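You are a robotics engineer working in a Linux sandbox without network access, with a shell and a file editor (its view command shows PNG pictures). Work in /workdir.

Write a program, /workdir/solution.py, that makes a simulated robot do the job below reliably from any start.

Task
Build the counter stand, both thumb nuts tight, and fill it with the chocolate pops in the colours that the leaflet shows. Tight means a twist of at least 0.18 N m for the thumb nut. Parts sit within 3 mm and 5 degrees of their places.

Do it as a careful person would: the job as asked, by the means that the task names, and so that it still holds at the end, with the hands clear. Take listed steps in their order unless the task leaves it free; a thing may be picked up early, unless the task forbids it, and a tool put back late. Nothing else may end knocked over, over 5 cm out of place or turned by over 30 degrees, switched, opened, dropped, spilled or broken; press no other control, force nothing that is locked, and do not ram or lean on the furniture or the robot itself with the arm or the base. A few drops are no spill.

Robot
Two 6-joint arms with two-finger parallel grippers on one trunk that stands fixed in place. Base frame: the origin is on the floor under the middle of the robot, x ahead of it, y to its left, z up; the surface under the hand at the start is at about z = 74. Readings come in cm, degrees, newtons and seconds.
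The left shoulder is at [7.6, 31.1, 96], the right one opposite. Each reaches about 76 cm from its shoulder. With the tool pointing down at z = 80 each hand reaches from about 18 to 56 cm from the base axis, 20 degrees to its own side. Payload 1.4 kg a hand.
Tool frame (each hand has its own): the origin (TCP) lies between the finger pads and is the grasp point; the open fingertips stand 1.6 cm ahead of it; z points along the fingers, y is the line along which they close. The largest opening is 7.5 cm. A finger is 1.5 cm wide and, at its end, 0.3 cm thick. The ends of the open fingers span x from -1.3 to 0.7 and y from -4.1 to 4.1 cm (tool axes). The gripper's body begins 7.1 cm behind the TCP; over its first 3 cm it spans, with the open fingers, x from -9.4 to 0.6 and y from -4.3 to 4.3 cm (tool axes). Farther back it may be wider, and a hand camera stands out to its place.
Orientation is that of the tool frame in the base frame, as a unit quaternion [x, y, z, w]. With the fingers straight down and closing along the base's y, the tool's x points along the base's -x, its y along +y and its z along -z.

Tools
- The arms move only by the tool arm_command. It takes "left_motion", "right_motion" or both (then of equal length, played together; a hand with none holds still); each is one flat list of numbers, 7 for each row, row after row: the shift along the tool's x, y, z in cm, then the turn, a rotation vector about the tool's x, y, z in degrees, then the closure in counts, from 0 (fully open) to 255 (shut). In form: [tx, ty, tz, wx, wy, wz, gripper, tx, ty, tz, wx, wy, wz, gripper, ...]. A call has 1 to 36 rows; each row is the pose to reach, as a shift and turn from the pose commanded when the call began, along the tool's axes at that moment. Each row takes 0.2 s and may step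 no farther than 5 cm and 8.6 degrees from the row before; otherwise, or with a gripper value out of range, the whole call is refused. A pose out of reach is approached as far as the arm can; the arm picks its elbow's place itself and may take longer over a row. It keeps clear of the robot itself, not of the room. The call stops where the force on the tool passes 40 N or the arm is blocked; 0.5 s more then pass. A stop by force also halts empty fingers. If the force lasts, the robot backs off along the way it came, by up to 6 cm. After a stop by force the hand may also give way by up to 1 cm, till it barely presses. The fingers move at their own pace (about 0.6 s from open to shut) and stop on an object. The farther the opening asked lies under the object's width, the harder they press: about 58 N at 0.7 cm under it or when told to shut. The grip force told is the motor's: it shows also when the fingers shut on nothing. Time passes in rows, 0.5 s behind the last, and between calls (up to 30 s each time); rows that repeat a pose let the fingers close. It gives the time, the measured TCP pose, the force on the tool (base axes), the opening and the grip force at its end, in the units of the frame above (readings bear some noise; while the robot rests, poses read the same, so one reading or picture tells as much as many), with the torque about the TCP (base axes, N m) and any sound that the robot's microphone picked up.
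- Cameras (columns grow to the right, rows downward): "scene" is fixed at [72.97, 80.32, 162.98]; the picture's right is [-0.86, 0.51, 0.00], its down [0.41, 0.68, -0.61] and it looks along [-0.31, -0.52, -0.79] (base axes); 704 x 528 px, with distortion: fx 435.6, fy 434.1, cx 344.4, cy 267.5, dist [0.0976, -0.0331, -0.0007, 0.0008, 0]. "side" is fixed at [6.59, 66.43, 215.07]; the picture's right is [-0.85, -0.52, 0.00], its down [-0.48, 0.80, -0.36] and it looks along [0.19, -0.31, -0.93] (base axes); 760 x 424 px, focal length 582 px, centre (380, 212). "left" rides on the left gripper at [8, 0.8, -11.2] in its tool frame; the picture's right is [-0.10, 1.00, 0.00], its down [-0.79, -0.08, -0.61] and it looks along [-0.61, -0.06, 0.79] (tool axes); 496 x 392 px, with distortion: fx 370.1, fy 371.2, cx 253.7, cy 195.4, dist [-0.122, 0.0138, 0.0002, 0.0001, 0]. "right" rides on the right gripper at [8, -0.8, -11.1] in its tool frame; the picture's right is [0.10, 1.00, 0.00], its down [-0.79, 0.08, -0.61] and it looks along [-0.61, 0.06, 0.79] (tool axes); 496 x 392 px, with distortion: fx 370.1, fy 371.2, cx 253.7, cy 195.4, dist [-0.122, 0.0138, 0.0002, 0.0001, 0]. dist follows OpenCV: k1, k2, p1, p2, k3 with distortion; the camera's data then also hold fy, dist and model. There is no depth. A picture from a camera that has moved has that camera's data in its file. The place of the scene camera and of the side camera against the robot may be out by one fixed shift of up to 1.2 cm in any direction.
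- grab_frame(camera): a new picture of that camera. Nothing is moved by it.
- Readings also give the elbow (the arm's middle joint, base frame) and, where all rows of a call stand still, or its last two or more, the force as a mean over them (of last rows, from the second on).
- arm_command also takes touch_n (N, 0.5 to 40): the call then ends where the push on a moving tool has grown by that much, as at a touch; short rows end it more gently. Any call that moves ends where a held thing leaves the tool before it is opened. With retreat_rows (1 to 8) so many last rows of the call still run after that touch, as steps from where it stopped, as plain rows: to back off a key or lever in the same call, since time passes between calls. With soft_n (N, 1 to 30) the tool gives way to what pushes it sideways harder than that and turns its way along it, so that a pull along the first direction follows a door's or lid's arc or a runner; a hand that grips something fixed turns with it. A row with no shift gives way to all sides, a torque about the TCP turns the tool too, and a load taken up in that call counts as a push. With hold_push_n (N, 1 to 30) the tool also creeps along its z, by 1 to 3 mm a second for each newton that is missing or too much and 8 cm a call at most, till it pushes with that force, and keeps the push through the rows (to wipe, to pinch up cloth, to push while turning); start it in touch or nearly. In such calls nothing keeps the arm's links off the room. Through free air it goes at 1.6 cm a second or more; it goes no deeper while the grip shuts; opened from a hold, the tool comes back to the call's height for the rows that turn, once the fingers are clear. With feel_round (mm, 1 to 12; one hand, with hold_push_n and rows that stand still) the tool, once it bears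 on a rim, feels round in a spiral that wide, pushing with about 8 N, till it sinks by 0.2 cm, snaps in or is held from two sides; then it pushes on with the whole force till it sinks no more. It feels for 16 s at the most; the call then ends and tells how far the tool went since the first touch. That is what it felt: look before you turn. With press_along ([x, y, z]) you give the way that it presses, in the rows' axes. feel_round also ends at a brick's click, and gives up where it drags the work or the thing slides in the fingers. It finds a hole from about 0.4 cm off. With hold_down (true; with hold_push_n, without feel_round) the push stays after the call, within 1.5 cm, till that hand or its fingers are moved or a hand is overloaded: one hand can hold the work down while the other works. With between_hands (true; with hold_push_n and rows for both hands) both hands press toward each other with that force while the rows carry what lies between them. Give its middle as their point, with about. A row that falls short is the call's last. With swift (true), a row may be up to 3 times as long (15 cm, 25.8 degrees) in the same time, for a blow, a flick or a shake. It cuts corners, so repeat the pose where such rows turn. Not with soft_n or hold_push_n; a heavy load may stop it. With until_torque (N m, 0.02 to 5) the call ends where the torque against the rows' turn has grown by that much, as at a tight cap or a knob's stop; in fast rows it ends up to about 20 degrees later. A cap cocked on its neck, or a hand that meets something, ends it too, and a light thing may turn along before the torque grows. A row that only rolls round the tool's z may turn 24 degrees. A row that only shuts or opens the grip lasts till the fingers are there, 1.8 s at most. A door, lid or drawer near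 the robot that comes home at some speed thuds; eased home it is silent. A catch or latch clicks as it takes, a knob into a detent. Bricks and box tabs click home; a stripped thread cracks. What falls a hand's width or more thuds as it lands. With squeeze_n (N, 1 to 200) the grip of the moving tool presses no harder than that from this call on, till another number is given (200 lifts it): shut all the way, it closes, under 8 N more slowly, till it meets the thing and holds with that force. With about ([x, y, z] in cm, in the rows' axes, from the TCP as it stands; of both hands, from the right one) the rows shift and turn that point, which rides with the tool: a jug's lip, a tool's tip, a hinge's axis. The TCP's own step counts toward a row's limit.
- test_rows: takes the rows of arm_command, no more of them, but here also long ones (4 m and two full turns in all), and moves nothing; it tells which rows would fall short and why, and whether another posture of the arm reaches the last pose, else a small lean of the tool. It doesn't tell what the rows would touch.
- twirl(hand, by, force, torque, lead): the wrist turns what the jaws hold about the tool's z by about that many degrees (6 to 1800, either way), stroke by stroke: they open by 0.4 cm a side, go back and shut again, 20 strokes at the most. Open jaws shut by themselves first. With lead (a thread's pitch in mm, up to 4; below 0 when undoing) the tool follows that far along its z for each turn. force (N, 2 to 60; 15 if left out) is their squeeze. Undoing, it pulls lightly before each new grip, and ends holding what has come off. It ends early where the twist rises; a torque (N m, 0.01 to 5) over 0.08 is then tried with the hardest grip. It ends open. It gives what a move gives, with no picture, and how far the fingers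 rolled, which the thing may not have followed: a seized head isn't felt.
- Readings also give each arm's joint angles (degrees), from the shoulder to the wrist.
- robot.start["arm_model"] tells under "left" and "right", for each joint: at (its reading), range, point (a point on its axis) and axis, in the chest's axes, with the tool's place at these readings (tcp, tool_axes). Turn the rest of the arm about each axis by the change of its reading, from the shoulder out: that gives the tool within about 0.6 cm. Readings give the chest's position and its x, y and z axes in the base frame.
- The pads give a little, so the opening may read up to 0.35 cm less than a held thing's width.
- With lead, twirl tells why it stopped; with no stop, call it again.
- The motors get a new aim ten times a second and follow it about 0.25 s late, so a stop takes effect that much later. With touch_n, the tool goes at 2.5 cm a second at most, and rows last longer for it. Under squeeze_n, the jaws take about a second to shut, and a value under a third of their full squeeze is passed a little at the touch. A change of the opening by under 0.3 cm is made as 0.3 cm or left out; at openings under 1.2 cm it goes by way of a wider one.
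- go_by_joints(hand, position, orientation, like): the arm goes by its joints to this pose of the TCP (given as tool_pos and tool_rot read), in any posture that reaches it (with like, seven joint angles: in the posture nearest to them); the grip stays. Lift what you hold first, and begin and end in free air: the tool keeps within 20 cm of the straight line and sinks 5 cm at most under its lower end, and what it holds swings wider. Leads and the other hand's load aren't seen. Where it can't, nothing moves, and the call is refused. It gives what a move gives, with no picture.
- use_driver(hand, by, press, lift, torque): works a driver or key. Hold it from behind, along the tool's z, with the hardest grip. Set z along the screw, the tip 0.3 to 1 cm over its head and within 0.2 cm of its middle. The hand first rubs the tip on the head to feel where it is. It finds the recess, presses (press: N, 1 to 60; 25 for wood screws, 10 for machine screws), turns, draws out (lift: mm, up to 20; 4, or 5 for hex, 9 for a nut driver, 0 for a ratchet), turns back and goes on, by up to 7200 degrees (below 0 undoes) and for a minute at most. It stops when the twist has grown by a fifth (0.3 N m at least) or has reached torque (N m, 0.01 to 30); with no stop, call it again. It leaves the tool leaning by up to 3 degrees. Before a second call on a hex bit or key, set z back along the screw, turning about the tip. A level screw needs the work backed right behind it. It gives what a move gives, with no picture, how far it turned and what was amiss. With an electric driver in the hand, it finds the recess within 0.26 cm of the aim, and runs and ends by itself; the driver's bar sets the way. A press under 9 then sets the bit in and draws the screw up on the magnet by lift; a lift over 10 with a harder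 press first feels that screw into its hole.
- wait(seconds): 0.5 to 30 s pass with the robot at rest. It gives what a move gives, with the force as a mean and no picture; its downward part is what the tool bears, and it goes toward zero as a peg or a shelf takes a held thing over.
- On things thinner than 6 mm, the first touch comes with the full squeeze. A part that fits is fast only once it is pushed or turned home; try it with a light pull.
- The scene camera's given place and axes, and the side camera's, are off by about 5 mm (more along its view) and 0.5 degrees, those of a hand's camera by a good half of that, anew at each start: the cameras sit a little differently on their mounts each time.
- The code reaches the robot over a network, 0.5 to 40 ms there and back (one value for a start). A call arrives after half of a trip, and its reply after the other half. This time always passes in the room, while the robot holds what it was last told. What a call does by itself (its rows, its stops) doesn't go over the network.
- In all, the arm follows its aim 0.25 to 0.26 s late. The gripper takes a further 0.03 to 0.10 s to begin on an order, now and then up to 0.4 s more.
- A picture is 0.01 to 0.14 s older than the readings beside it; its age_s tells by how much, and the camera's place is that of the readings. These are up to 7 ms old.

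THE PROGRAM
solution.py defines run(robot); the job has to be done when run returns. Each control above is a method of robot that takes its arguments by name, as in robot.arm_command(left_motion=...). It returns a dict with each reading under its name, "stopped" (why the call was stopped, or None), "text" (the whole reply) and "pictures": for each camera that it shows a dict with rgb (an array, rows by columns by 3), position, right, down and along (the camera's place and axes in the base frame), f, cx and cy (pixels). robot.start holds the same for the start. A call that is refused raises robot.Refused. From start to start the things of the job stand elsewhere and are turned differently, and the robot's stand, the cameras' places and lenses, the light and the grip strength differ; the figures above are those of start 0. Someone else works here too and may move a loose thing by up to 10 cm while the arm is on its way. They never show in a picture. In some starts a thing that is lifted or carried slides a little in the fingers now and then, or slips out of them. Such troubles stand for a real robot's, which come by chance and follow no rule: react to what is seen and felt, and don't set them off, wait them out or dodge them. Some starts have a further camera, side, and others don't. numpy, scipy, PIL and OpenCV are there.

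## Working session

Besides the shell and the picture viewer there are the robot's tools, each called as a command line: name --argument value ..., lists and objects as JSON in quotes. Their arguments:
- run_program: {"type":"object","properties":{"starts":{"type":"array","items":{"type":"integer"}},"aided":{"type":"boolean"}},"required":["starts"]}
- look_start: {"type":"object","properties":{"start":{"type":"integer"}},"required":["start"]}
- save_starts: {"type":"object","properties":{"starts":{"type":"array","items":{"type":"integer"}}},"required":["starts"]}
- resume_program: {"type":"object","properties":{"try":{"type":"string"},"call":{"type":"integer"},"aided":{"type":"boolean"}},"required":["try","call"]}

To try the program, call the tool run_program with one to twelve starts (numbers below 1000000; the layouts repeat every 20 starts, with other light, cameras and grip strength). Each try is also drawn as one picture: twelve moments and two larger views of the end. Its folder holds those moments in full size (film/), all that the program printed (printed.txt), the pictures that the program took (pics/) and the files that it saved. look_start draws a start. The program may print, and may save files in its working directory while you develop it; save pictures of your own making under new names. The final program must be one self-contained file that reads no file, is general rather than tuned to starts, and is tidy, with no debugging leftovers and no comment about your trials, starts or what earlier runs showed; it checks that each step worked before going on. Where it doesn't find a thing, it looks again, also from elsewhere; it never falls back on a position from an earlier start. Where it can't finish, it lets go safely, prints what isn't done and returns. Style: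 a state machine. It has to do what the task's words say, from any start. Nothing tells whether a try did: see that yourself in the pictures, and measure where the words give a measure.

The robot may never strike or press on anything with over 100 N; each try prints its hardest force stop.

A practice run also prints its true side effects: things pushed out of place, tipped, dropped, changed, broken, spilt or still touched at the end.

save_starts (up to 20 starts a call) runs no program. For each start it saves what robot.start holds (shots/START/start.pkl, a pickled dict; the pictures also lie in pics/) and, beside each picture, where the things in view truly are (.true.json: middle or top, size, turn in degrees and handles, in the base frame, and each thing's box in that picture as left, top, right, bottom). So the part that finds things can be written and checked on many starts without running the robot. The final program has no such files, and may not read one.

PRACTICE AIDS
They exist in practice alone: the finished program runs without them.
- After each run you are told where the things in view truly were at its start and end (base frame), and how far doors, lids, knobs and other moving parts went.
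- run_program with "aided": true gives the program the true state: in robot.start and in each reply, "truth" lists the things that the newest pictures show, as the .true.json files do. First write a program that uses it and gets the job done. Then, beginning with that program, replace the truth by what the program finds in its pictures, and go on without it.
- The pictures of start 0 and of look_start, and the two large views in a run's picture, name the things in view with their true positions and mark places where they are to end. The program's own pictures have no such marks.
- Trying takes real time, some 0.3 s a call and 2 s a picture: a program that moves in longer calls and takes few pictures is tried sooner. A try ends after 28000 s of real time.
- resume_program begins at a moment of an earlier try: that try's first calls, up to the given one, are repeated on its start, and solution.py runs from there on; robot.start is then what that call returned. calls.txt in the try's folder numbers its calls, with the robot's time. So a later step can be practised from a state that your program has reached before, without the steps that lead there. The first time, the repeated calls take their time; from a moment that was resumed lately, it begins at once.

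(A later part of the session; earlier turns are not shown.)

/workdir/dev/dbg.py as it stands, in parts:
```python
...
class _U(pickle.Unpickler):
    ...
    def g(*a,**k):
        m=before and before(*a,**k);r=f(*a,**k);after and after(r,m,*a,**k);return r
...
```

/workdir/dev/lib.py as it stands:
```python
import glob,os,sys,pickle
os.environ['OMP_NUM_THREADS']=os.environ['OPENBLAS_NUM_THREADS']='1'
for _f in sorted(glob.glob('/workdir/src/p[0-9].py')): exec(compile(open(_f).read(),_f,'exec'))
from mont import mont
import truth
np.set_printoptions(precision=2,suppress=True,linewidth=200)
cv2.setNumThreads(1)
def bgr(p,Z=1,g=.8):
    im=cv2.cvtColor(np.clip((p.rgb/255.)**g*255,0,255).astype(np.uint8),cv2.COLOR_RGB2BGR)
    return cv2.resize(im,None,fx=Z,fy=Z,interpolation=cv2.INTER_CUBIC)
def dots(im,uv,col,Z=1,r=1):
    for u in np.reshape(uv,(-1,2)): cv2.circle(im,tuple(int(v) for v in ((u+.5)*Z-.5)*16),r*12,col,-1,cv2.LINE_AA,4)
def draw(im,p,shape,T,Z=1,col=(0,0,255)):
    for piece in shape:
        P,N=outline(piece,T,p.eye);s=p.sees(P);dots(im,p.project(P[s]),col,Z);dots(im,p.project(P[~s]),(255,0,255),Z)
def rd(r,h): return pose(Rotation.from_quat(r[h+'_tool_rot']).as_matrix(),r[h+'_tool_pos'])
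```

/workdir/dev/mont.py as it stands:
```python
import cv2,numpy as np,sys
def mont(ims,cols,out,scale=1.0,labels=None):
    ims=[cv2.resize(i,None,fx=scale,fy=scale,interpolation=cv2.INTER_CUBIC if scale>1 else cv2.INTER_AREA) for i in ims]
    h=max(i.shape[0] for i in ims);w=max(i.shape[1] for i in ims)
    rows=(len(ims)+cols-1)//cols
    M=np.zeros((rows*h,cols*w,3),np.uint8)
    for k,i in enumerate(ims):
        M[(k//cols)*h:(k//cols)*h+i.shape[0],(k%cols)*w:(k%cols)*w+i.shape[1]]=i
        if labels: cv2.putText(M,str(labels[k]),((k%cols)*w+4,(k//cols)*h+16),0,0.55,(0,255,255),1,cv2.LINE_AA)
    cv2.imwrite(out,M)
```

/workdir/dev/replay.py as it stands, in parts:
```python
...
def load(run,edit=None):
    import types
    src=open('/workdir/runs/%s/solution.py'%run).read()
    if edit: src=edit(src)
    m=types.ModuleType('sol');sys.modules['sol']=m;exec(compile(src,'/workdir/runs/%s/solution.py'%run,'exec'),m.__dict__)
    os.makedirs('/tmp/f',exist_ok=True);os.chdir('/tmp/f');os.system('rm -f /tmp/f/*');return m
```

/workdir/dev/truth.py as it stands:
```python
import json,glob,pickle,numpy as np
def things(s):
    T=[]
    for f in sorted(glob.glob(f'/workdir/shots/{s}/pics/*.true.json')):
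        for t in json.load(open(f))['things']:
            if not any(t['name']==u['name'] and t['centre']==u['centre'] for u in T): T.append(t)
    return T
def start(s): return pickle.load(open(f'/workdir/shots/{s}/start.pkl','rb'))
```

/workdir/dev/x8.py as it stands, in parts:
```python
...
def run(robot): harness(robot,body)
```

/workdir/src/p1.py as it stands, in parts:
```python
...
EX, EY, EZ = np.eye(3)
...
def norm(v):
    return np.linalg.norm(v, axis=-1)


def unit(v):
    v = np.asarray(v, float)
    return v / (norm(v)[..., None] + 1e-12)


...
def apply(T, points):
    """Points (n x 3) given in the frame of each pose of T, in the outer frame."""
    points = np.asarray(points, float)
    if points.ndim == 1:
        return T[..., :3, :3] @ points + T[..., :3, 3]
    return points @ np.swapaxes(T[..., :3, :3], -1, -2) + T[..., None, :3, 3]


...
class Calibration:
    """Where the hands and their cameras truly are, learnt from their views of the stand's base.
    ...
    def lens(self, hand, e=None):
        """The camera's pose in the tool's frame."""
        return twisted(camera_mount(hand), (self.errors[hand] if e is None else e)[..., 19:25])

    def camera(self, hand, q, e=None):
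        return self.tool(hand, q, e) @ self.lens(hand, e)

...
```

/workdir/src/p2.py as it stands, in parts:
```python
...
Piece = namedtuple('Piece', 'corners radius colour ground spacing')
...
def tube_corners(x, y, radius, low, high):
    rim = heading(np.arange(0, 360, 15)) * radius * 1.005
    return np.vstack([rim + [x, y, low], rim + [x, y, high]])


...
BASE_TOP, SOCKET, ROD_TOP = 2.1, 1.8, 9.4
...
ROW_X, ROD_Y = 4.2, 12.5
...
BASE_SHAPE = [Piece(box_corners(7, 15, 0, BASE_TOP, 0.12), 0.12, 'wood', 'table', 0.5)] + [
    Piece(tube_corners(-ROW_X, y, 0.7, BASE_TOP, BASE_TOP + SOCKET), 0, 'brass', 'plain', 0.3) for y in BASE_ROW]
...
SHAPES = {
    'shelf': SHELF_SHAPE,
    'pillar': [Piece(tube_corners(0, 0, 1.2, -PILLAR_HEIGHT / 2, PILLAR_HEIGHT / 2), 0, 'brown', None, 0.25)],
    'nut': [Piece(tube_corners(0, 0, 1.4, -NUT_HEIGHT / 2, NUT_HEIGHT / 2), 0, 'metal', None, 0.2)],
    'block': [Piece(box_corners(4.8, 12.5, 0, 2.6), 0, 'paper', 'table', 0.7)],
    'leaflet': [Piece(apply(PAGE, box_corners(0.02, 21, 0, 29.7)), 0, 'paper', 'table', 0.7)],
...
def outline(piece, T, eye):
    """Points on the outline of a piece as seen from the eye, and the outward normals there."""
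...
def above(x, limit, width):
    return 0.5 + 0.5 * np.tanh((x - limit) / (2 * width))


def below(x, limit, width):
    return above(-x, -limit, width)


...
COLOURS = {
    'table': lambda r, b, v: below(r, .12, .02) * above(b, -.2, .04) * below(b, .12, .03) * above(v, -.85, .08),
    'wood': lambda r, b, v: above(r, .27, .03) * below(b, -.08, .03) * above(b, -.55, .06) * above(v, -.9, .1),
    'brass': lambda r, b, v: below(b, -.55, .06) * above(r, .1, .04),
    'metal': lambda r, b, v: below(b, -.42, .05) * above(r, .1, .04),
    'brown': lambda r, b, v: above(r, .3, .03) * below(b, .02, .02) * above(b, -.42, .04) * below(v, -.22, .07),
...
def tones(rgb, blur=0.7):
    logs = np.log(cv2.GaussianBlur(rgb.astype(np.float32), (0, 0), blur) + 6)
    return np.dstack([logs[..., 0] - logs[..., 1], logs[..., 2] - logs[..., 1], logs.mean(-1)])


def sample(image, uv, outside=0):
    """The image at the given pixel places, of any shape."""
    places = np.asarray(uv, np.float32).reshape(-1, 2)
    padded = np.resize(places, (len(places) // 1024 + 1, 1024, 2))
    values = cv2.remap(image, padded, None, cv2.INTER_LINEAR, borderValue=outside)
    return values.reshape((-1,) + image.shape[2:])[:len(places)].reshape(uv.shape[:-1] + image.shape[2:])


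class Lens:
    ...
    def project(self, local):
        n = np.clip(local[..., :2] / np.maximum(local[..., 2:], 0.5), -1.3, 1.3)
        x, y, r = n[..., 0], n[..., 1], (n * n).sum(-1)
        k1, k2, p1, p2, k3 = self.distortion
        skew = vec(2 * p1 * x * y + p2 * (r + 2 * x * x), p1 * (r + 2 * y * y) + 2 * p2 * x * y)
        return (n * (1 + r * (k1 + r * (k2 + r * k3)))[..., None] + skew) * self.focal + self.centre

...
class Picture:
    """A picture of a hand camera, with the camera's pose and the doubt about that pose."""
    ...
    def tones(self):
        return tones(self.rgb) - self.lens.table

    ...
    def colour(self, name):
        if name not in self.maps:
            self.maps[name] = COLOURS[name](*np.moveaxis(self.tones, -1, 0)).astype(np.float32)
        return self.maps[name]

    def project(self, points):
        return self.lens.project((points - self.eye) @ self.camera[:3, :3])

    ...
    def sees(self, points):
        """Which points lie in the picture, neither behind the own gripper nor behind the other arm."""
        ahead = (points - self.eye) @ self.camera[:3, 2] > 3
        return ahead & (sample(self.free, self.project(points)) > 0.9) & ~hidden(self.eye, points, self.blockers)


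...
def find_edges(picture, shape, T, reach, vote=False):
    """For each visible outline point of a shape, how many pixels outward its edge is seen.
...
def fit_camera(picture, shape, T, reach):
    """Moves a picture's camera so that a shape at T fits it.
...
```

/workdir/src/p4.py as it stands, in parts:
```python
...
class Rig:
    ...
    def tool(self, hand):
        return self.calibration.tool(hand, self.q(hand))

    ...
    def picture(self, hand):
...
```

run_program --starts '[100,101,102,103]' --aided true

```text
start 100: the program ran to its end; ended at 233 s after 128 calls; force stops 0; side effects: pop pillar is still touched; picture: runs/012_start100/film.png
truly, at the start (base frame, cm): stand base middle [44.3, 21.6, 78.7], turned -89.0 degrees; stand shelf middle [31.0, 20.0, 76.6], turned -90.0 degrees; wooden pillar middle [40.0, 44.7, 76.5], turned -98.0 degrees; wooden pillar middle [49.5, 1.6, 76.5], turned 83.0 degrees; milk chocolate pop middle [26.1, 38.2, 74.9], turned 176.0 degrees; white chocolate pop middle [57.2, 2.5, 74.9], turned -149.0 degrees; ruby chocolate pop middle [27.7, -1.5, 74.9], turned 34.0 degrees; milk chocolate pop middle [44.9, 68.0, 74.9], turned 52.0 degrees; white chocolate pop middle [32.0, 63.6, 74.9], turned 128.0 degrees; ruby chocolate pop middle [41.8, -21.9, 77.2], turned 38.0 degrees; milk chocolate pop middle [26.6, 47.0, 74.9], turned -122.0 degrees; white chocolate pop middle [54.8, 48.4, 74.9], turned 152.0 degrees; ruby chocolate pop middle [48.0, -23.7, 74.9], turned -79.0 degrees; thumb nut middle [63.6, 51.2, 74.8], turned -52.0 degrees; thumb nut middle [44.0, 0.0, 74.8], turned 163.0 degrees; drying block middle [38.7, -16.8, 75.3], turned -95.0 degrees
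truly, at the end (base frame, cm): stand base middle [44.3, 21.6, 78.7], turned -89.0 degrees; stand shelf middle [31.0, 20.0, 76.6], turned -90.0 degrees; wooden pillar middle [40.0, 44.7, 76.5], turned -98.0 degrees; wooden pillar middle [48.2, 34.0, 86.0], turned 115.0 degrees; milk chocolate pop middle [26.1, 38.2, 74.9], turned 176.0 degrees; white chocolate pop middle [57.2, 2.5, 74.9], turned -149.0 degrees; ruby chocolate pop middle [27.7, -1.5, 74.9], turned 34.0 degrees; milk chocolate pop middle [44.9, 68.0, 74.9], turned 52.0 degrees; white chocolate pop middle [32.0, 63.6, 74.9], turned 128.0 degrees; ruby chocolate pop middle [41.8, -21.9, 77.2], turned 38.0 degrees; milk chocolate pop middle [26.6, 47.0, 74.9], turned -122.0 degrees; white chocolate pop middle [54.8, 48.4, 74.9], turned 152.0 degrees; ruby chocolate pop middle [48.0, -23.7, 74.9], turned -79.0 degrees; thumb nut middle [63.6, 51.2, 74.8], turned -52.0 degrees; thumb nut middle [44.0, 0.0, 74.8], turned 163.0 degrees; drying block middle [41.5, 52.5, 75.3], turned -90.0 degrees
blocked

start 101: the program ran to its end; ended at 211 s after 129 calls; force stops 0; side effects: pop pillar is still touched; picture: runs/012_start101/film.png
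truly, at the start (base frame, cm): stand base middle [48.9, 12.3, 78.7], turned -87.0 degrees; stand shelf middle [34.6, 11.4, 76.6], turned -92.0 degrees; wooden pillar middle [63.1, 26.2, 76.5], turned 59.0 degrees; wooden pillar middle [43.1, -32.2, 76.5], turned 123.0 degrees; milk chocolate pop middle [31.3, 43.5, 74.9], turned -176.0 degrees; white chocolate pop middle [56.8, -11.0, 74.9], turned 146.0 degrees; ruby chocolate pop middle [33.7, -29.8, 74.9], turned -129.0 degrees; milk chocolate pop middle [58.7, 54.9, 74.9], turned -31.0 degrees; white chocolate pop middle [34.9, 31.8, 74.9], turned -109.0 degrees; ruby chocolate pop middle [35.8, -12.4, 74.9], turned 76.0 degrees; milk chocolate pop middle [61.1, 35.0, 74.9], turned -80.0 degrees; white chocolate pop middle [63.3, 13.1, 74.9], turned -41.0 degrees; ruby chocolate pop middle [63.3, -1.4, 74.9], turned -70.0 degrees; thumb nut middle [41.1, 54.9, 74.8], turned -143.0 degrees; thumb nut middle [45.4, -9.3, 74.8], turned 123.0 degrees; drying block middle [46.5, 42.5, 75.3], turned -90.0 degrees
truly, at the end (base frame, cm): stand base middle [48.9, 12.3, 78.7], turned -87.0 degrees; stand shelf middle [34.6, 11.4, 76.6], turned -92.0 degrees; wooden pillar middle [52.5, 25.0, 86.1], turned 56.0 degrees; wooden pillar middle [43.1, -32.2, 76.5], turned 123.0 degrees; milk chocolate pop middle [31.3, 43.5, 74.9], turned -176.0 degrees; white chocolate pop middle [56.8, -11.0, 74.9], turned 146.0 degrees; ruby chocolate pop middle [33.7, -29.8, 74.9], turned -129.0 degrees; milk chocolate pop middle [58.7, 54.9, 74.9], turned -31.0 degrees; white chocolate pop middle [34.9, 31.8, 74.9], turned -109.0 degrees; ruby chocolate pop middle [35.8, -12.4, 74.9], turned 76.0 degrees; milk chocolate pop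 middle [61.1, 35.0, 74.9], turned -80.0 degrees; white chocolate pop middle [63.3, 13.1, 74.9], turned -41.0 degrees; ruby chocolate pop middle [63.3, -1.4, 74.9], turned -70.0 degrees; thumb nut middle [41.1, 54.9, 74.8], turned -143.0 degrees; thumb nut middle [45.4, -9.3, 74.8], turned 123.0 degrees; drying block middle [46.5, 42.5, 75.3], turned -90.0 degrees
blocked

start 102: the program ran to its end; ended at 264 s after 162 calls; force stops 0; side effects: none; picture: runs/012_start102/film.png
truly, at the start (base frame, cm): stand base middle [50.8, 20.6, 78.7], turned -90.0 degrees; stand shelf middle [34.4, 15.0, 76.6], turned -92.0 degrees; wooden pillar middle [61.3, 7.0, 76.5], turned -102.0 degrees; wooden pillar middle [51.3, -22.5, 76.5], turned -75.0 degrees; milk chocolate pop middle [64.5, 28.7, 75.4], turned -63.0 degrees; white chocolate pop middle [36.7, -5.0, 74.9], turned 118.0 degrees; ruby chocolate pop middle [36.5, -26.0, 74.9], turned -94.0 degrees; milk chocolate pop middle [62.0, 40.9, 74.9], turned -99.0 degrees; white chocolate pop middle [32.4, 45.4, 74.9], turned 72.0 degrees; ruby chocolate pop middle [53.2, -5.0, 75.0], turned 42.0 degrees; milk chocolate pop middle [56.7, 47.3, 74.9], turned -101.0 degrees; white chocolate pop middle [48.5, 42.1, 74.9], turned -85.0 degrees; ruby chocolate pop middle [32.7, -19.2, 74.9], turned -137.0 degrees; thumb nut middle [75.4, 45.5, 74.8], turned 127.0 degrees; thumb nut middle [57.3, -3.6, 74.8], turned 40.0 degrees; drying block middle [46.5, -12.5, 75.3], turned -90.0 degrees
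truly, at the end (base frame, cm): stand base middle [50.8, 20.6, 78.7], turned -90.0 degrees; stand shelf middle [34.4, 15.0, 76.6], turned -92.0 degrees; wooden pillar middle [55.1, 33.0, 78.7], turned 8.0 degrees; wooden pillar middle [51.3, -22.5, 76.5], turned -75.0 degrees; milk chocolate pop middle [64.5, 28.7, 75.4], turned -63.0 degrees; white chocolate pop middle [36.7, -5.0, 74.9], turned 118.0 degrees; ruby chocolate pop middle [36.5, -26.0, 74.9], turned -94.0 degrees; milk chocolate pop middle [62.0, 40.9, 74.9], turned -99.0 degrees; white chocolate pop middle [32.4, 45.4, 74.9], turned 72.0 degrees; ruby chocolate pop middle [53.2, -5.0, 75.0], turned 42.0 degrees; milk chocolate pop middle [56.7, 47.3, 74.9], turned -101.0 degrees; white chocolate pop middle [48.5, 42.1, 74.9], turned -85.0 degrees; ruby chocolate pop middle [32.7, -19.2, 74.9], turned -137.0 degrees; thumb nut middle [75.4, 45.5, 74.8], turned 127.0 degrees; thumb nut middle [57.3, -3.6, 74.8], turned 40.0 degrees; shelf rest middle [34.4, 15.0, 74.6], turned -92.0 degrees
Traceback (most recent call last):
  File "solution.py", line 1818, in harness
    try: body(REC)
         ~~~~^^^^^
  File "solution.py", line 1868, in body
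    H.let_go();sc.calibration.new_place(.3);sc.mounted[y]=Thing('pillar',seat);P=H.look_at_work(p.hand);refit(P,'pillar',sc.stand@seat,spread([2]*3,[.3]*3),10);say('TRUE',tell('pillar',seat[:3,3]));snap(H,g)
                                                                                 ~~~~~~~~~~~~~~^^^^^^^^
  File "solution.py", line 1734, in look_at_work
    raise Setback('the stand is not where it was')
<run_path>.Setback: the stand is not where it was

start 103: the program ran to its end; ended at 242 s after 141 calls; force stops 0; side effects: none; picture: runs/012_start103/film.png
truly, at the start (base frame, cm): stand base middle [42.5, 28.5, 78.7], turned -91.0 degrees; stand shelf middle [27.7, 27.9, 76.6], turned 90.0 degrees; wooden pillar middle [59.8, 46.5, 76.5], turned -28.0 degrees; wooden pillar middle [36.2, -20.0, 76.5], turned -98.0 degrees; milk chocolate pop middle [37.3, 49.6, 74.9], turned 52.0 degrees; white chocolate pop middle [31.5, 6.7, 74.9], turned -90.0 degrees; ruby chocolate pop middle [47.7, -14.8, 74.9], turned -96.0 degrees; milk chocolate pop middle [56.8, 35.4, 74.9], turned 76.0 degrees; white chocolate pop middle [33.0, 78.0, 74.9], turned -144.0 degrees; ruby chocolate pop middle [62.8, 6.2, 74.9], turned -84.0 degrees; milk chocolate pop middle [45.9, 76.6, 74.9], turned -72.0 degrees; white chocolate pop middle [59.3, 57.5, 74.9], turned 94.0 degrees; ruby chocolate pop middle [55.3, 25.4, 74.9], turned -160.0 degrees; thumb nut middle [56.4, 70.7, 74.8], turned 176.0 degrees; thumb nut middle [40.2, 9.4, 74.8], turned 96.0 degrees; drying block middle [43.5, -4.7, 75.3], turned -86.0 degrees
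truly, at the end (base frame, cm): stand base middle [42.5, 28.5, 78.7], turned -91.0 degrees; stand shelf middle [27.7, 27.9, 76.6], turned 90.0 degrees; wooden pillar middle [47.0, 40.8, 78.7], turned -28.0 degrees; wooden pillar middle [36.2, -20.0, 76.5], turned -98.0 degrees; milk chocolate pop middle [37.3, 49.6, 74.9], turned 52.0 degrees; white chocolate pop middle [31.5, 6.7, 74.9], turned -90.0 degrees; ruby chocolate pop middle [47.7, -14.8, 74.9], turned -96.0 degrees; milk chocolate pop middle [56.8, 35.4, 74.9], turned 76.0 degrees; white chocolate pop middle [33.0, 78.0, 74.9], turned -144.0 degrees; ruby chocolate pop middle [62.8, 6.2, 74.9], turned -84.0 degrees; milk chocolate pop middle [45.9, 76.6, 74.9], turned -72.0 degrees; white chocolate pop middle [59.3, 57.5, 74.9], turned 94.0 degrees; ruby chocolate pop middle [55.3, 25.4, 74.9], turned -160.0 degrees; thumb nut middle [56.4, 70.7, 74.8], turned 176.0 degrees; thumb nut middle [40.2, 9.4, 74.8], turned 96.0 degrees; shelf rest middle [29.6, 27.6, 74.6], turned -85.0 degrees
Traceback (most recent call last):
  File "solution.py", line 1818, in harness
    try: body(REC)
         ~~~~^^^^^
  File "solution.py", line 1868, in body
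    H.let_go();sc.calibration.new_place(.3);sc.mounted[y]=Thing('pillar',seat);P=H.look_at_work(p.hand);refit(P,'pillar',sc.stand@seat,spread([2]*3,[.3]*3),10);say('TRUE',tell('pillar',seat[:3,3]));snap(H,g)
                                                                                 ~~~~~~~~~~~~~~^^^^^^^^
  File "solution.py", line 1734, in look_at_work
    raise Setback('the stand is not where it was')
<run_path>.Setback: the stand is not where it was
```

```bash
cd /workdir/runs; sed -n '/PICK/,$p' 012_start100/dbg.txt | cut -c1-170; echo; sed -n '/PICK/,$p' 012_start103/dbg.txt | cut -c1-170
```

```text
[101 190s] PICK left 41.23 27.81
[102 192s]   gap left (np.float64(3.7),) 3.62 0.10
[106 204s]  refit pillar [ 0.21  0.34 -1.38 -0.19  0.18  0.14] 0.88
[107 206s]   slide left aim-now [-0.16 -0.28  0.    0.09 -0.09  0.2 ] at [47.61  1.81 78.04] F [-0.  1.  1.]
[108 207s]   slide left aim-now [ 0.02 -0.08  0.05 -0.05  0.01 -0.  ] at [47.75  1.71 78.24] F [-1.  0.  0.]
[109 208s]   gap left (0, 20) 2.20 15.90
[110 210s]   slide left aim-now [-0.6  -0.39  0.16  0.11 -0.1   0.74] at [47.58  1.82 80.  ] F [-1.  0.  0.]
[112 211s]  refit pillar [-2.66 -3.95 -0.01  0.3  -0.2  -0.33] 0.80
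[114 217s]   slide left aim-now [ 0.21  0.3  -0.2   0.03 -0.03 -0.21] at [46.36 33.94 89.24] F [ 2. -0.  1.]
[117 224s]  cam right reach 11 133 200 [ 0.01 -0.07 -0.04 -0.01 -0.08  0.25]
[118 224s]  cam left reach 11 43 45 [-0.11  0.07 -0.15  0.   -0.15 -0.04]
[118 224s]  refit pillar [-0.3   5.09 -0.03 -0.27 -0.06  0.2 ] 0.56
[119 227s]   slide left aim-now [ 0.03 -0.46 -0.01  0.03 -0.02  0.26] at [46.46 34.01 88.15] F [ 1. -0.  0.]
[120 228s]   slide left aim-now [-0.09  0.04 -0.03 -0.01  0.02  0.04] at [46.49 33.97 88.3 ] F [ 0. -0. -0.]
[122 229s]  cam right reach 10 131 200 [-0.04  0.02 -0.03  0.01 -0.06  0.11]
[123 229s]  cam left reach 11 39 41 [-0.15  0.05 -0.04 -0.   -0.1  -0.04]
[123 229s]  refit pillar [ 0.71  0.38 -0.    0.04  0.01  0.02] 0.54
[123 229s] TRUE (array([ 4.12, 12.43, 12.5 ]), 0, 115.0) [ 4.24 12.49 12.5 ]
[124 230s]   slide left aim-now [-0.34  0.11  0.01 -0.01  0.06 -0.06] at [46.44 33.96 88.19] F [ 2.  0. -1.]
[125 231s]   slide left aim-now [-0.43  0.15  0.08 -0.07  0.02 -0.13] at [46.48 34.04 88.06] F [ 1. -0. -0.]
[126 232s]   slide left aim-now [-0.63  0.26  0.13 -0.08  0.01 -0.19] at [46.46 34.04 87.92] F [ 0. -1.  0.]
[127 232s]   slide left aim-now [-0.45  0.32  0.14 -0.07 -0.02 -0.32] at [46.42 34.05 87.85] F [0. 0. 0.]
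[128 233s]   slide left aim-now [-0.42  0.52  0.17 -0.06 -0.03 -0.38] at [46.4  34.03 87.71] F [ 1. -0.  0.]
[128 233s] LOWER False [ 0.05  0.23  0.05  0.02 -0.02 -7.31]
[128 233s] END cpu 44.43

[97 186s] PICK left 41.20 28.15
[98 188s]   gap left (np.float64(3.7),) 3.67 0.10
[101 193s]  refit pillar [ 0.01  0.82 -0.31  0.1   0.19  0.36] 0.89
[102 195s]   slide left aim-now [ 0.35 -0.06 -0.26  0.02  0.06  0.2 ] at [59.12 46.25 78.35] F [-2. -1.  1.]
[103 197s]   gap left (0, 20) 2.32 15.40
[104 198s]   slide left aim-now [ 0.34 -0.53 -0.04  0.15  0.09  0.87] at [58.99 46.23 80.18] F [ 4.  1. -1.]
[106 199s]  refit pillar [ 0.11 -0.77 -0.    0.44  0.07 -0.33] 0.74
[108 205s]   slide left aim-now [-0.14  0.62  0.08 -0.08 -0.06 -0.31] at [45.66 40.55 88.9 ] F [1. 0. 0.]
[111 210s]  cam right reach 8 318 329 [-0.02 -0.2  -0.08  0.1  -0.13 -0.04]
[112 210s]  cam left reach 12 36 38 [-0.08  0.12 -0.   -0.07 -0.06 -0.08]
[112 210s]  refit pillar [ 0.43 -2.03 -0.01 -0.5   0.08  0.1 ] 0.43
[113 212s]   slide left aim-now [ 0.11  0.59 -0.03  0.1   0.   -0.03] at [46.01 40.43 88.13] F [-0. -1. -0.]
[115 213s]  cam right reach 8 318 329 [-0.03 -0.14 -0.03  0.07 -0.09 -0.01]
[116 213s]  cam left reach 12 37 39 [-0.08  0.18  0.02 -0.1  -0.04 -0.11]
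[116 213s]  refit pillar [-0.01 -0.32  0.   -0.08 -0.08  0.  ] 0.41
[117 215s]   slide left aim-now [-0.2  -0.18 -0.24 -0.09  0.07 -0.03] at [46.28 40.45 88.13] F [0. 1. 0.]
[119 216s]  cam right reach 8 315 329 [-0.05 -0.11 -0.17  0.02 -0.05  0.  ]
[120 216s]  cam left reach 12 37 39 [-0.05  0.16  0.01 -0.09 -0.03 -0.1 ]
[120 216s]  refit pillar [ 0.    0.14  0.    0.02 -0.01  0.  ] 0.44
[120 216s] TRUE (array([ 4.49, 12.28, 12.7 ]), 2, -28.0) [ 4.3  12.44 12.63]
[121 217s]   slide left aim-now [-0.33 -0.26 -0.38 -0.12  0.08 -0.06] at [46.24 40.48 87.96] F [0. 0. 1.]
[122 218s]   slide left aim-now [-0.16 -0.22  0.14 -0.13  0.14 -0.03] at [46.22 40.45 87.73] F [-0. -0.  1.]
[123 219s]   slide left aim-now [-0.31 -0.17  0.23 -0.14  0.16 -0.09] at [46.2  40.48 87.58] F [ 1. -0.  0.]
[124 220s]   slide left aim-now [-0.14 -0.35 -0.03 -0.1   0.13 -0.03] at [46.14 40.53 87.33] F [ 2. -0. -0.]
[125 221s]   slide left aim-now [-0.17 -0.23  0.21 -0.23  0.27 -0.17] at [46.29 40.39 87.27] F [ 1.  1. -1.]
[126 223s]   slide left aim-now [-0.31 -0.33  0.04 -0.19  0.13  0.02] at [46.17 40.61 86.88] F [-0. -0. -1.]
[127 224s]   slide left aim-now [-0.39 -0.37 -0.02 -0.21  0.05 -0.06] at [46.19 40.64 86.76] F [ 0. -0. -1.]
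[128 224s]   slide left aim-now [-0.51 -0.31  0.03 -0.21  0.06 -0.18] at [46.18 40.56 86.68] F [1. 0. 1.]
[129 226s]   slide left aim-now [-0.45 -0.27 -0.15 -0.19 -0.05 -0.14] at [46.15 40.66 86.44] F [-2.  0. -0.]
[130 227s]   slide left aim-now [-0.51 -0.25 -0.04 -0.18  0.04 -0.11] at [46.16 40.48 86.21] F [-2. -0.  0.]
[130 227s] LOWER True [-0.06  0.04  0.04  0.01  0.05 -6.11]
[131 230s]   slide left aim-now [-0.62 -0.24 -0.07 -0.2  -0.08 -0.17] at [46.17 40.61 80.65] F [-1.  0. -0.]
[132 231s]   slide left aim-now [-0.57 -0.06 -0.26 -0.19 -0.26 -0.23] at [46.16 40.73 80.51] F [1. 0. 1.]
[133 232s]   slide left aim-now [-0.62  0.05 -0.27 -0.23 -0.2  -0.26] at [46.21 40.56 80.34] F [ 1.  1. -1.]
[134 233s]   slide left aim-now [-0.82  0.27 -0.11 -0.21 -0.22 -0.27] at [46.17 40.56 80.15] F [0. 1. 0.]
[135 236s]   slide left aim-now [-0.85  0.08 -0.37 -0.24 -0.26 -0.46] at [46.2  40.58 80.15] F [0. 0. 2.]
[136 237s]   slide left aim-now [-0.8   0.3  -0.59 -0.24 -0.4  -0.6 ] at [46.18 40.68 80.09] F [-3. -1.  3.]
[136 237s] DOWN [ 0.01  0.19 -0.3  -0.01 -0.16  0.02]
[137 239s]   gap left (np.float64(3.2),) 3.21 0.10
[138 240s]   slide left aim-now [ 0.77 -0.63  0.52  0.1   0.34  0.83] at [44.6  40.12 82.38] F [ 0. -0. -1.]
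[140 241s]  cam right reach 22 314 329 [-0.03 -0.06  0.04  0.02 -0.06 -0.01]
[141 241s]  cam left reach 22 44 50 [ 0.14 -0.09  0.55 -0.08 -0.18  0.01]
[141 241s] Traceback (most recent call last):
  File "solution.py", line 1818, in harness
    try: body(REC)
         ~~~~^^^^^
  File "solution.py", line 1868, in body
    H.let_go();sc.calibration.new_place(.3);sc.mounted[y]=Thing('pillar',seat);P=H.look_at_work(p.hand);refit(P,'pillar',sc.stand@seat,spread([2]*3,[.3]*3),10);say('TRUE'
                                                                                 ~~~~~~~~~~~~~~^^^^^^^^
  File "solution.py", line 1734, in look_at_work
    raise Setback('the stand is not where it was')
<run_path>.Setback: the stand is not where it was

[141 241s] END cpu 47.59
```

```bash
cd /workdir/dev; cat > show.py <<'E'
import sys,glob,cv2
from mont import mont
F=[]
for a in sys.argv[3:]:
    r,p=a.split(':');
    for q in p.split(','): F+=sorted(glob.glob('/workdir/runs/%s/d%04d_*.jpg'%(r,int(q))))
mont([cv2.imread(f) for f in F],int(sys.argv[1]),'/workdir/v/a.png',float(sys.argv[2]),[f[-26:-4] for f in F])
E
python show.py 3 .55 012_start103:101,106,120 012_start100:123
```

```text
(no output)
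```

View /workdir/v/a.png

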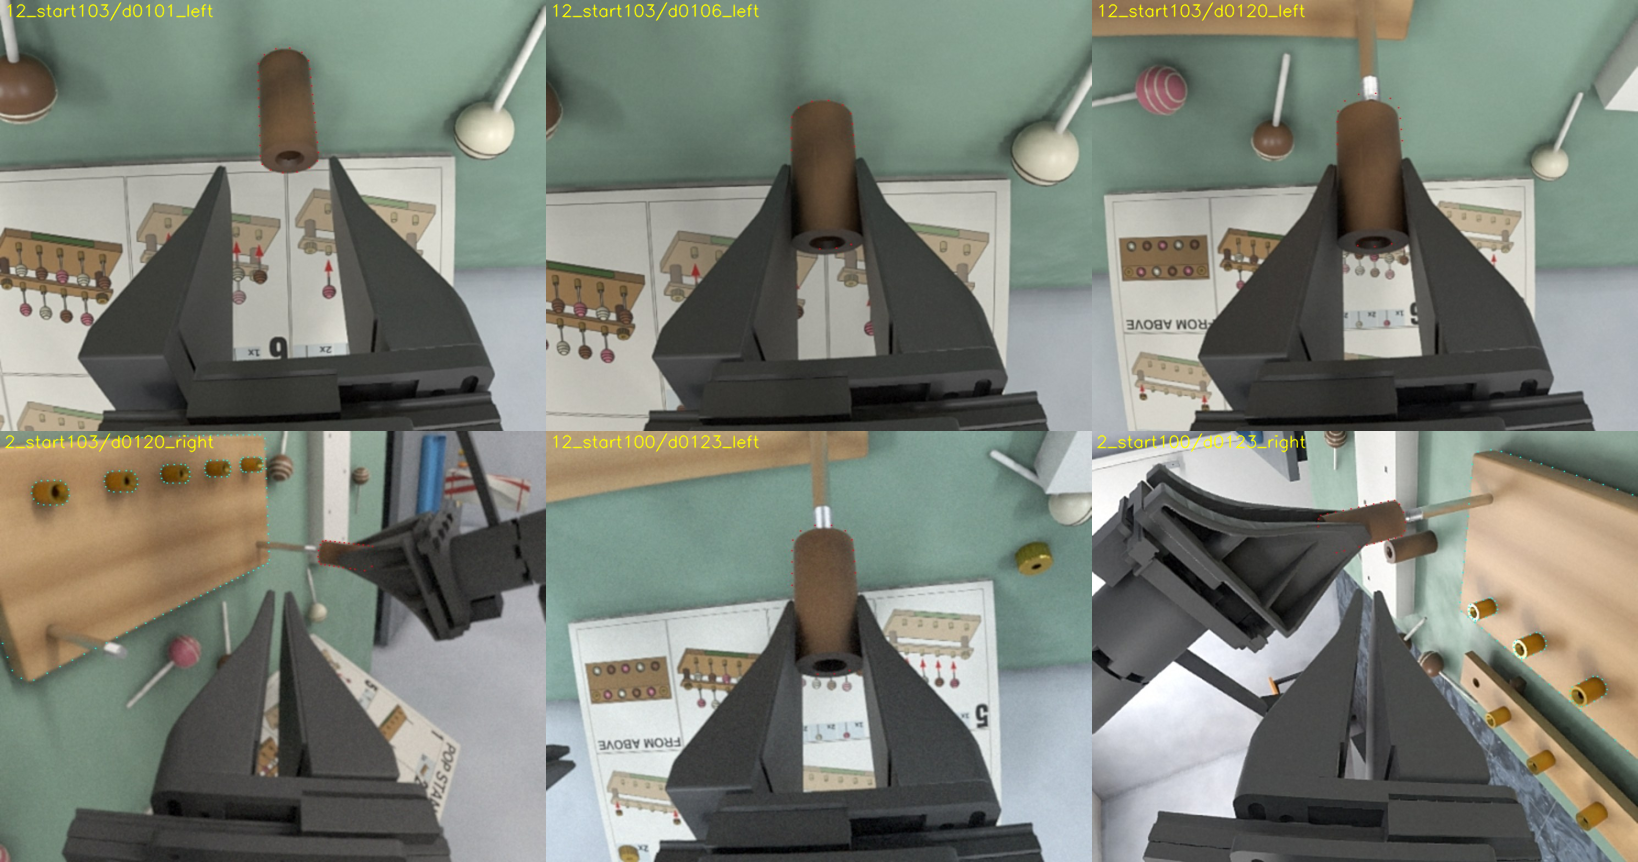

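```bash
cd /workdir/dev; cat > lg.py <<'E'
from lib import *
import io
class _U(pickle.Unpickler):
    def persistent_load(s,n): return None if n in('REC','PIC') else Calibration.Sight if n=='Sight' else globals()[n]
def unsnap(run,n): return _U(open('/workdir/runs/%s/s%04d.pkl'%(run,n),'rb')).load()
def log(run): return pickle.load(open('/workdir/runs/%s/log.pkl'%run,'rb'))
def pic(L,n,rig,off=0):
    """picture of call n with the calibration of rig"""
    n-=off;h=L[n][1]['camera'];d=dict(L[n][2]['pictures'][h]);d['rgb']=cv2.imdecode(d['rgb'],1)
    m=n
    while h+'_tool_pos' not in L[m][2]: m-=1
    rig.reply=L[m][2];rig.rested=True
    class R:
        def grab_frame(s,camera): return {'pictures':{h:d}}
    rig.robot=R();return rig.picture(h)
def crop(p,items,centre,half=2.5,size=400):
    u=p.project(centre[None])[0];r=half*p.lens.focal[0]/((centre-p.eye)@p.camera[:3,2]);Z=size/(2*r)
    M=np.array([[Z,0,size/2-Z*u[0]],[0,Z,size/2-Z*u[1]]]);im=cv2.warpAffine(bgr(p),M,(size,size),flags=cv2.INTER_CUBIC)
    for shape,T,col in items:
        for piece in shape:
            P,N=outline(piece,T,p.eye)
            for v in p.project(P[p.sees(P)]): cv2.circle(im,tuple(int(x) for x in (M@[*v,1])*16),18,col,-1,cv2.LINE_AA,4)
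    return im
E
ls ../runs/012_start10[012]/*.pkl | tr '\n' ' '; cat > l3.py <<'E'
from lg import *
ims=[]
ROD=[Piece(tube_corners(ROW_X,y,.4,BASE_TOP,ROD_TOP),0,'stick',None,.3) for y in(ROD_Y,-ROD_Y)]
for run in('012_start100','012_start101','012_start102','012_start103'):
    n=sorted(int(f[-8:-4]) for f in glob.glob('/workdir/runs/%s/s0*.pkl'%run))[2];H=unsnap(run,n);L=log(run);sc=H.scene;g=H.rig
    for k in(n-1,n):
        p=pic(L,k,g);fit_camera(p,BASE_SHAPE,sc.stand,6);T=g.tool(H.hold.hand)@H.hold.grip
        ims.append(crop(p,[(ROD,sc.stand,(255,0,0)),(SHAPES['pillar'],T,(0,0,255))],apply(sc.stand,[ROW_X,ROD_Y,ROD_TOP]),3.2))
mont(ims,4,'/workdir/v/a.png')
E
python l3.py
```

```text
../runs/012_start100/log.pkl ../runs/012_start100/s0101.pkl ../runs/012_start100/s0112.pkl ../runs/012_start100/s0123.pkl ../runs/012_start101/log.pkl ../runs/012_start101/s0102.pkl ../runs/012_start101/s0113.pkl ../runs/012_start101/s0125.pkl ../runs/012_start102/log.pkl ../runs/012_start102/s0124.pkl ../runs/012_start102/s0136.pkl ../runs/012_start102/s0142.pkl 
```

View /workdir/v/a.png

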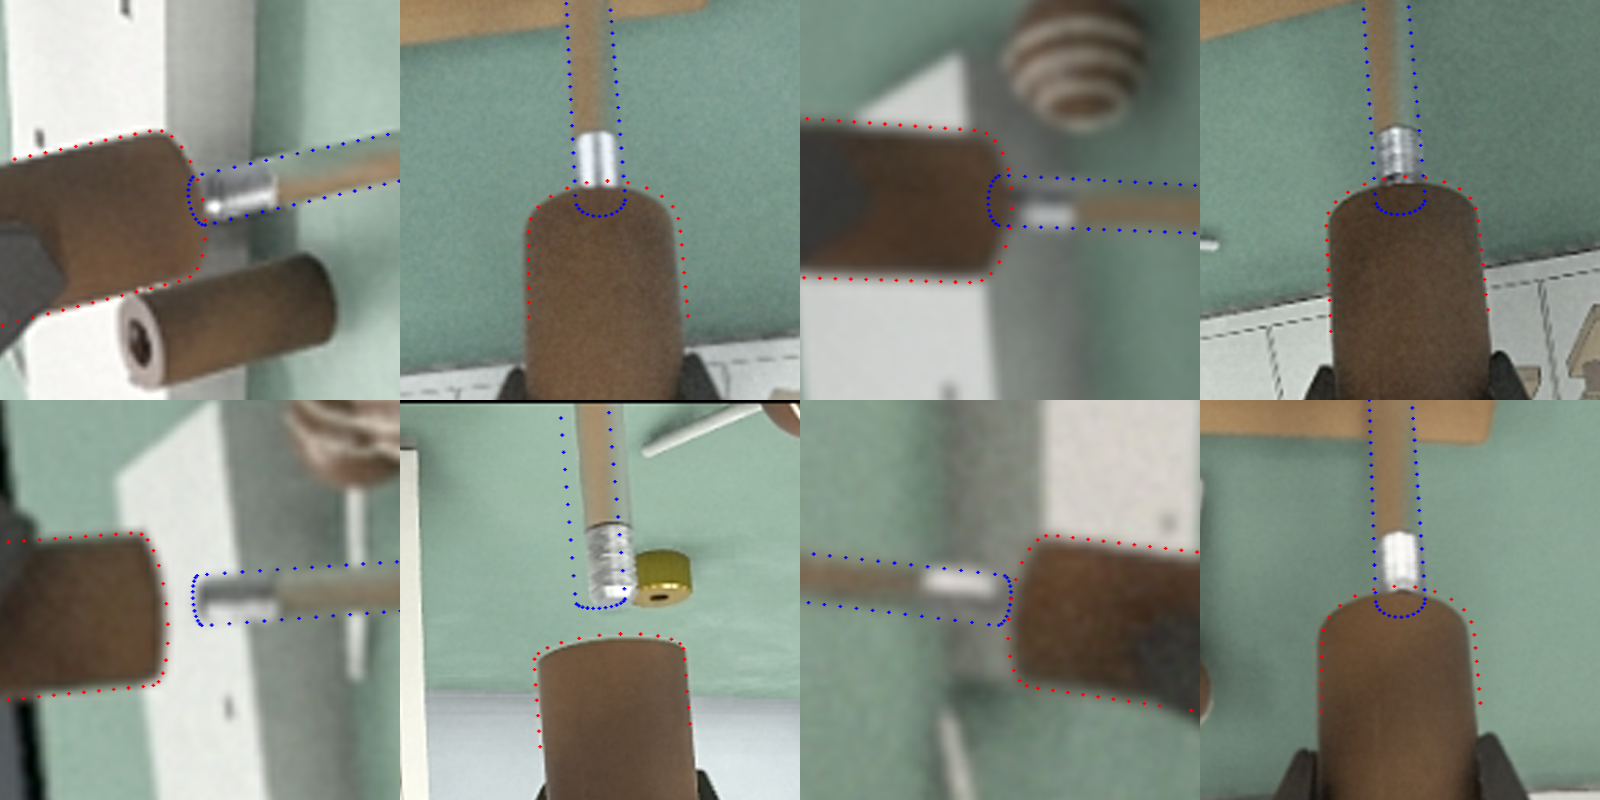

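```bash
cd /workdir/dev; cat > l4.py <<'E'
from lg import *
for run in('012_start100','012_start101','012_start102','012_start103'):
    n=sorted(int(f[-8:-4]) for f in glob.glob('/workdir/runs/%s/s0*.pkl'%run))[2];H=unsnap(run,n);L=log(run);sc=H.scene;g=H.rig
    for k in(n-1,n):
        p=pic(L,k,g);fit_camera(p,BASE_SHAPE,sc.stand,6);T=g.tool(H.hold.hand)@H.hold.grip
        for name,c,half in(('pil',apply(T,[0,0,-1.7]),1.7),('tip',apply(sc.stand,[ROW_X,ROD_Y,8.5]),.8)):
            side=unit(np.cross(c-p.eye,EZ));x=np.arange(-half,half,.01);pts=c+x[:,None]*side
            pts=np.array([pts+dz*EZ for dz in(-.2,-.1,0,.1,.2)]);t=sample(tones(p.rgb,.3)-p.lens.table,p.project(pts)).mean(0)
            rgb=sample(p.rgb.astype(np.float32),p.project(pts)).mean(0);gr=norm(ndimage.gaussian_filter1d(rgb,2,axis=0,order=1));m=len(x)//2;w=int(len(x)*(.25 if name=='pil' else .12))
            a,b=x[gr[:m-w].argmax()],x[m+w+gr[m+w:].argmax()];i=[np.searchsorted(x,v) for v in(a+.12,(a+b)/2,b-.12)]
            print(run[-3:],k,name,'px/cm %.0f'%(370/norm(c-p.eye)),'edges %.2f %.2f w %.2f'%(a,b,b-a),t[i].round(2).tolist() if 0 else ' '.join(str(v) for v in t[i]))
E
python l4.py
```

```text
100 122 pil px/cm 13 edges -1.17 1.18 w 2.35 [ 0.5  -0.19 -0.73] [ 0.45 -0.16 -0.86] [ 0.35 -0.03 -0.8 ]
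100 122 tip px/cm 13 edges -0.31 0.42 w 0.73 [0.19 0.1  0.38] [ 0.18  0.1  -0.27] [ 0.16  0.12 -0.07]
100 123 pil px/cm 23 edges -1.10 1.28 w 2.38 [ 0.38 -0.09 -0.76] [ 0.51 -0.26 -0.77] [ 0.42 -0.14 -0.71]
100 123 tip px/cm 21 edges -0.26 0.29 w 0.55 [0.21 0.1  0.53] [0.18 0.1  0.11] [0.2  0.1  0.55]
101 124 pil px/cm 10 edges -1.12 1.17 w 2.29 [ 0.38 -0.05 -0.63] [ 0.49 -0.2  -0.9 ] [ 0.31 -0.   -0.29]
101 124 tip px/cm 9 edges -0.35 0.46 w 0.81 [0.2  0.1  0.41] [ 0.19  0.1  -0.2 ] [ 0.19  0.08 -0.1 ]
101 125 pil px/cm 23 edges -1.19 1.18 w 2.37 [ 0.37 -0.13 -0.67] [ 0.53 -0.21 -0.77] [ 0.42 -0.13 -0.79]
101 125 tip px/cm 21 edges -0.25 0.23 w 0.48 [0.19 0.1  0.27] [0.2  0.1  0.57] [0.19 0.11 0.16]
102 141 pil px/cm 10 edges -1.16 1.20 w 2.36 [ 0.32 -0.17 -0.86] [ 0.46 -0.24 -0.94] [ 0.22 -0.1  -0.8 ]
102 141 tip px/cm 10 edges -0.38 0.21 w 0.59 [0.18 0.1  0.27] [ 0.18  0.09 -0.06] [ 0.17  0.08 -0.42]
102 142 pil px/cm 25 edges -1.23 1.16 w 2.39 [ 0.39 -0.09 -0.69] [ 0.49 -0.19 -0.86] [ 0.43 -0.13 -0.62]
102 142 tip px/cm 24 edges -0.23 0.19 w 0.42 [ 0.18  0.09 -0.19] [ 0.17  0.08 -0.2 ] [ 0.17  0.08 -0.06]
103 119 pil px/cm 9 edges -1.16 1.16 w 2.32 [ 0.43 -0.05 -0.48] [ 0.52 -0.24 -0.89] [ 0.23 -0.04 -0.66]
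103 119 tip px/cm 9 edges -0.39 0.45 w 0.84 [0.21 0.12 0.55] [0.2  0.1  0.03] [ 0.16  0.07 -0.13]
103 120 pil px/cm 24 edges -1.12 1.28 w 2.40 [ 0.38 -0.1  -0.68] [ 0.52 -0.22 -0.8 ] [ 0.46 -0.18 -0.75]
103 120 tip px/cm 22 edges -0.29 0.22 w 0.51 [0.21 0.12 0.67] [0.22 0.11 0.73] [0.2  0.11 0.68]
```

```bash
cd /workdir/dev; cat > l5.py <<'E'
from lg import *
np.set_printoptions(precision=1)
for run in('012_start100','012_start103','012_start102'):
    n=sorted(int(f[-8:-4]) for f in glob.glob('/workdir/runs/%s/s0*.pkl'%run))[2];H=unsnap(run,n);L=log(run);sc=H.scene;g=H.rig
    p=pic(L,n,g);fit_camera(p,BASE_SHAPE,sc.stand,6);T=g.tool(H.hold.hand)@H.hold.grip
    e=find_edges(p,SHAPES['pillar'],T,5);n2=p.camera[:3,:2].T@e.normals.T;o=np.argsort(np.arctan2(n2[0],-n2[1]))
    print(run,np.sqrt(np.diag(p.doubt)).round(2).tolist(),H.hold.grip[:3,3].round(2).tolist());print(np.where(e.found,e.offset,np.nan)[o]);print(np.degrees(np.arctan2(n2[0],-n2[1]))[o].round(0).astype(int))
E
python l5.py
```

```text
012_start100 [0.11, 0.15, 0.1, 0.07, 0.06, 0.07] [0.51, -0.06, 1.77]
[ nan  nan  1.1  1.3  1.4  1.1  1.6  1.5  1.   0.6 -0.  -0.7 -1.2 -1.6 -2.  -2.1 -2.4 -2.6 -3.  -2.7 -3.1 -3.  -3.  -2.9 -2.8 -2.6 -2.6  nan  nan  nan]
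[-176 -170  -91  -91  -91  -91  -91  -91  -91  -69  -49  -34  -21  -10    0   10   22   36   54   76   85   85   85   85   85   85   85  168  174  179]
012_start103 [0.11, 0.15, 0.09, 0.07, 0.06, 0.07] [0.39, 0.07, 1.48]
[-1.8 -2.7  1.2  1.2  1.4  1.6  1.5  1.4  1.2  0.4 -0.5 -1.4 -1.7 -1.5 -1.7 -2.6 -2.6 -2.5 -2.4 -2.3 -2.4 -2.3 -2.4 -2.4 -2.2  3.3 -2.6  nan]
[-177 -171  -90  -90  -90  -90  -90  -90  -77  -57  -40  -26  -14   -3    8   19   33   49   69   85   85   85   85   85   85  165  172  177]
012_start102 [0.12, 0.16, 0.12, 0.08, 0.08, 0.08] [0.71, -0.04, 0.46]
[-1.5 -1.4 -1.4 -1.4 -1.6 -1.6 -1.9 -2.1 -2.  -1.9 -1.9 -2.  -1.8 -1.7 -1.4 -1.2 -0.8  0.   0.6  0.6  0.5  0.6  0.5  1.6  1.8  2.   1.6]
[-94 -94 -94 -94 -94 -94 -78 -42 -25 -17 -11  -6  -2   3  10  19  39  82  85  85  85  85  85 173 175 176 177]
```

```bash
cd /workdir/dev; cat > l6.py <<'E'
from lg import *
COLOURS['steel']=lambda r,b,v: above(r,.11,.015)*below(r,.28,.02)*above(b,.03,.015)*below(b,.17,.015)
TIP=[Piece(tube_corners(ROW_X,y,.37,8.1,ROD_TOP),0,'steel','plain',.12) for y in(ROD_Y,-ROD_Y)]
ims=[]
for run in('012_start100','012_start101','012_start102','012_start103'):
    n=sorted(int(f[-8:-4]) for f in glob.glob('/workdir/runs/%s/s0*.pkl'%run))[2];H=unsnap(run,n);L=log(run);sc=H.scene;g=H.rig;R=[]
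    for k in range(5,n+1):
        if L[k][0]!='grab_frame': continue
        p=pic(L,k,g);s,w,a=fit_camera(p,BASE_SHAPE,sc.stand,8)
        for t in TIP:
            c=apply(sc.stand,t.corners.mean(0))
            if (a.sum()<150 and k<n) or not p.sees(c[None])[0] or norm(c-p.eye)>36: continue
            e=find_edges(p,[t],sc.stand,5);side=unit(np.cross(c-p.eye,EZ));d=e.normals@side;o=e.offset/e.scale
            m=lambda s:np.median(o[s&e.found]) if (s&e.found).sum()>2 else np.nan
            l,r,top,bot=m(d<-.9),m(d>.9),m((abs(d)<.6)&(e.normals[:,2]>0)),m((abs(d)<.6)&(e.normals[:,2]<0))
            R.append([e.scale.mean(),(r-l)/2,(r+l)/2,top,bot])
            if k>=n-1:
                q=Picture((np.dstack([p.colour('steel'),p.colour('table'),p.colour('wood')])*255).astype(np.uint8),p.lens,p.hand,p.q,p.gap,p.camera,0);ims.append(crop(q,[([t],sc.stand,(255,255,255))],c,1.6,200))
    R=np.array(R);print(run,len(R),'mean',np.nanmean(R,0),'std',np.nanstd(R,0),'nan',np.isnan(R).mean(0),'own',R[-1])
mont(ims,5,'/workdir/v/a.png')
E
python l6.py 2>/dev/null
```

```text
012_start100 5 mean [14.32 -0.   -0.03 -0.03 -0.07] std [4.01 0.05 0.04 0.03 0.04] nan [0.  0.  0.  0.2 0. ] own [22.34  0.01 -0.07   nan -0.12]
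012_start101 6 mean [14.51 -0.02 -0.02 -0.08 -0.02] std [3.75 0.05 0.05 0.05 0.07] nan [0.   0.   0.   0.33 0.  ] own [22.42 -0.09 -0.05   nan -0.13]
012_start102 10 mean [16.61 -0.01  0.01 -0.01 -0.09] std [4.96 0.07 0.02 0.04 0.07] nan [0.  0.1 0.1 0.  0.1] own [25.26 -0.2  -0.02  0.03 -0.22]
012_start103 10 mean [15.03 -0.02 -0.03 -0.07 -0.03] std [3.   0.04 0.04 0.03 0.03] nan [0.  0.  0.  0.1 0. ] own [22.7  -0.02 -0.09   nan -0.1 ]
```

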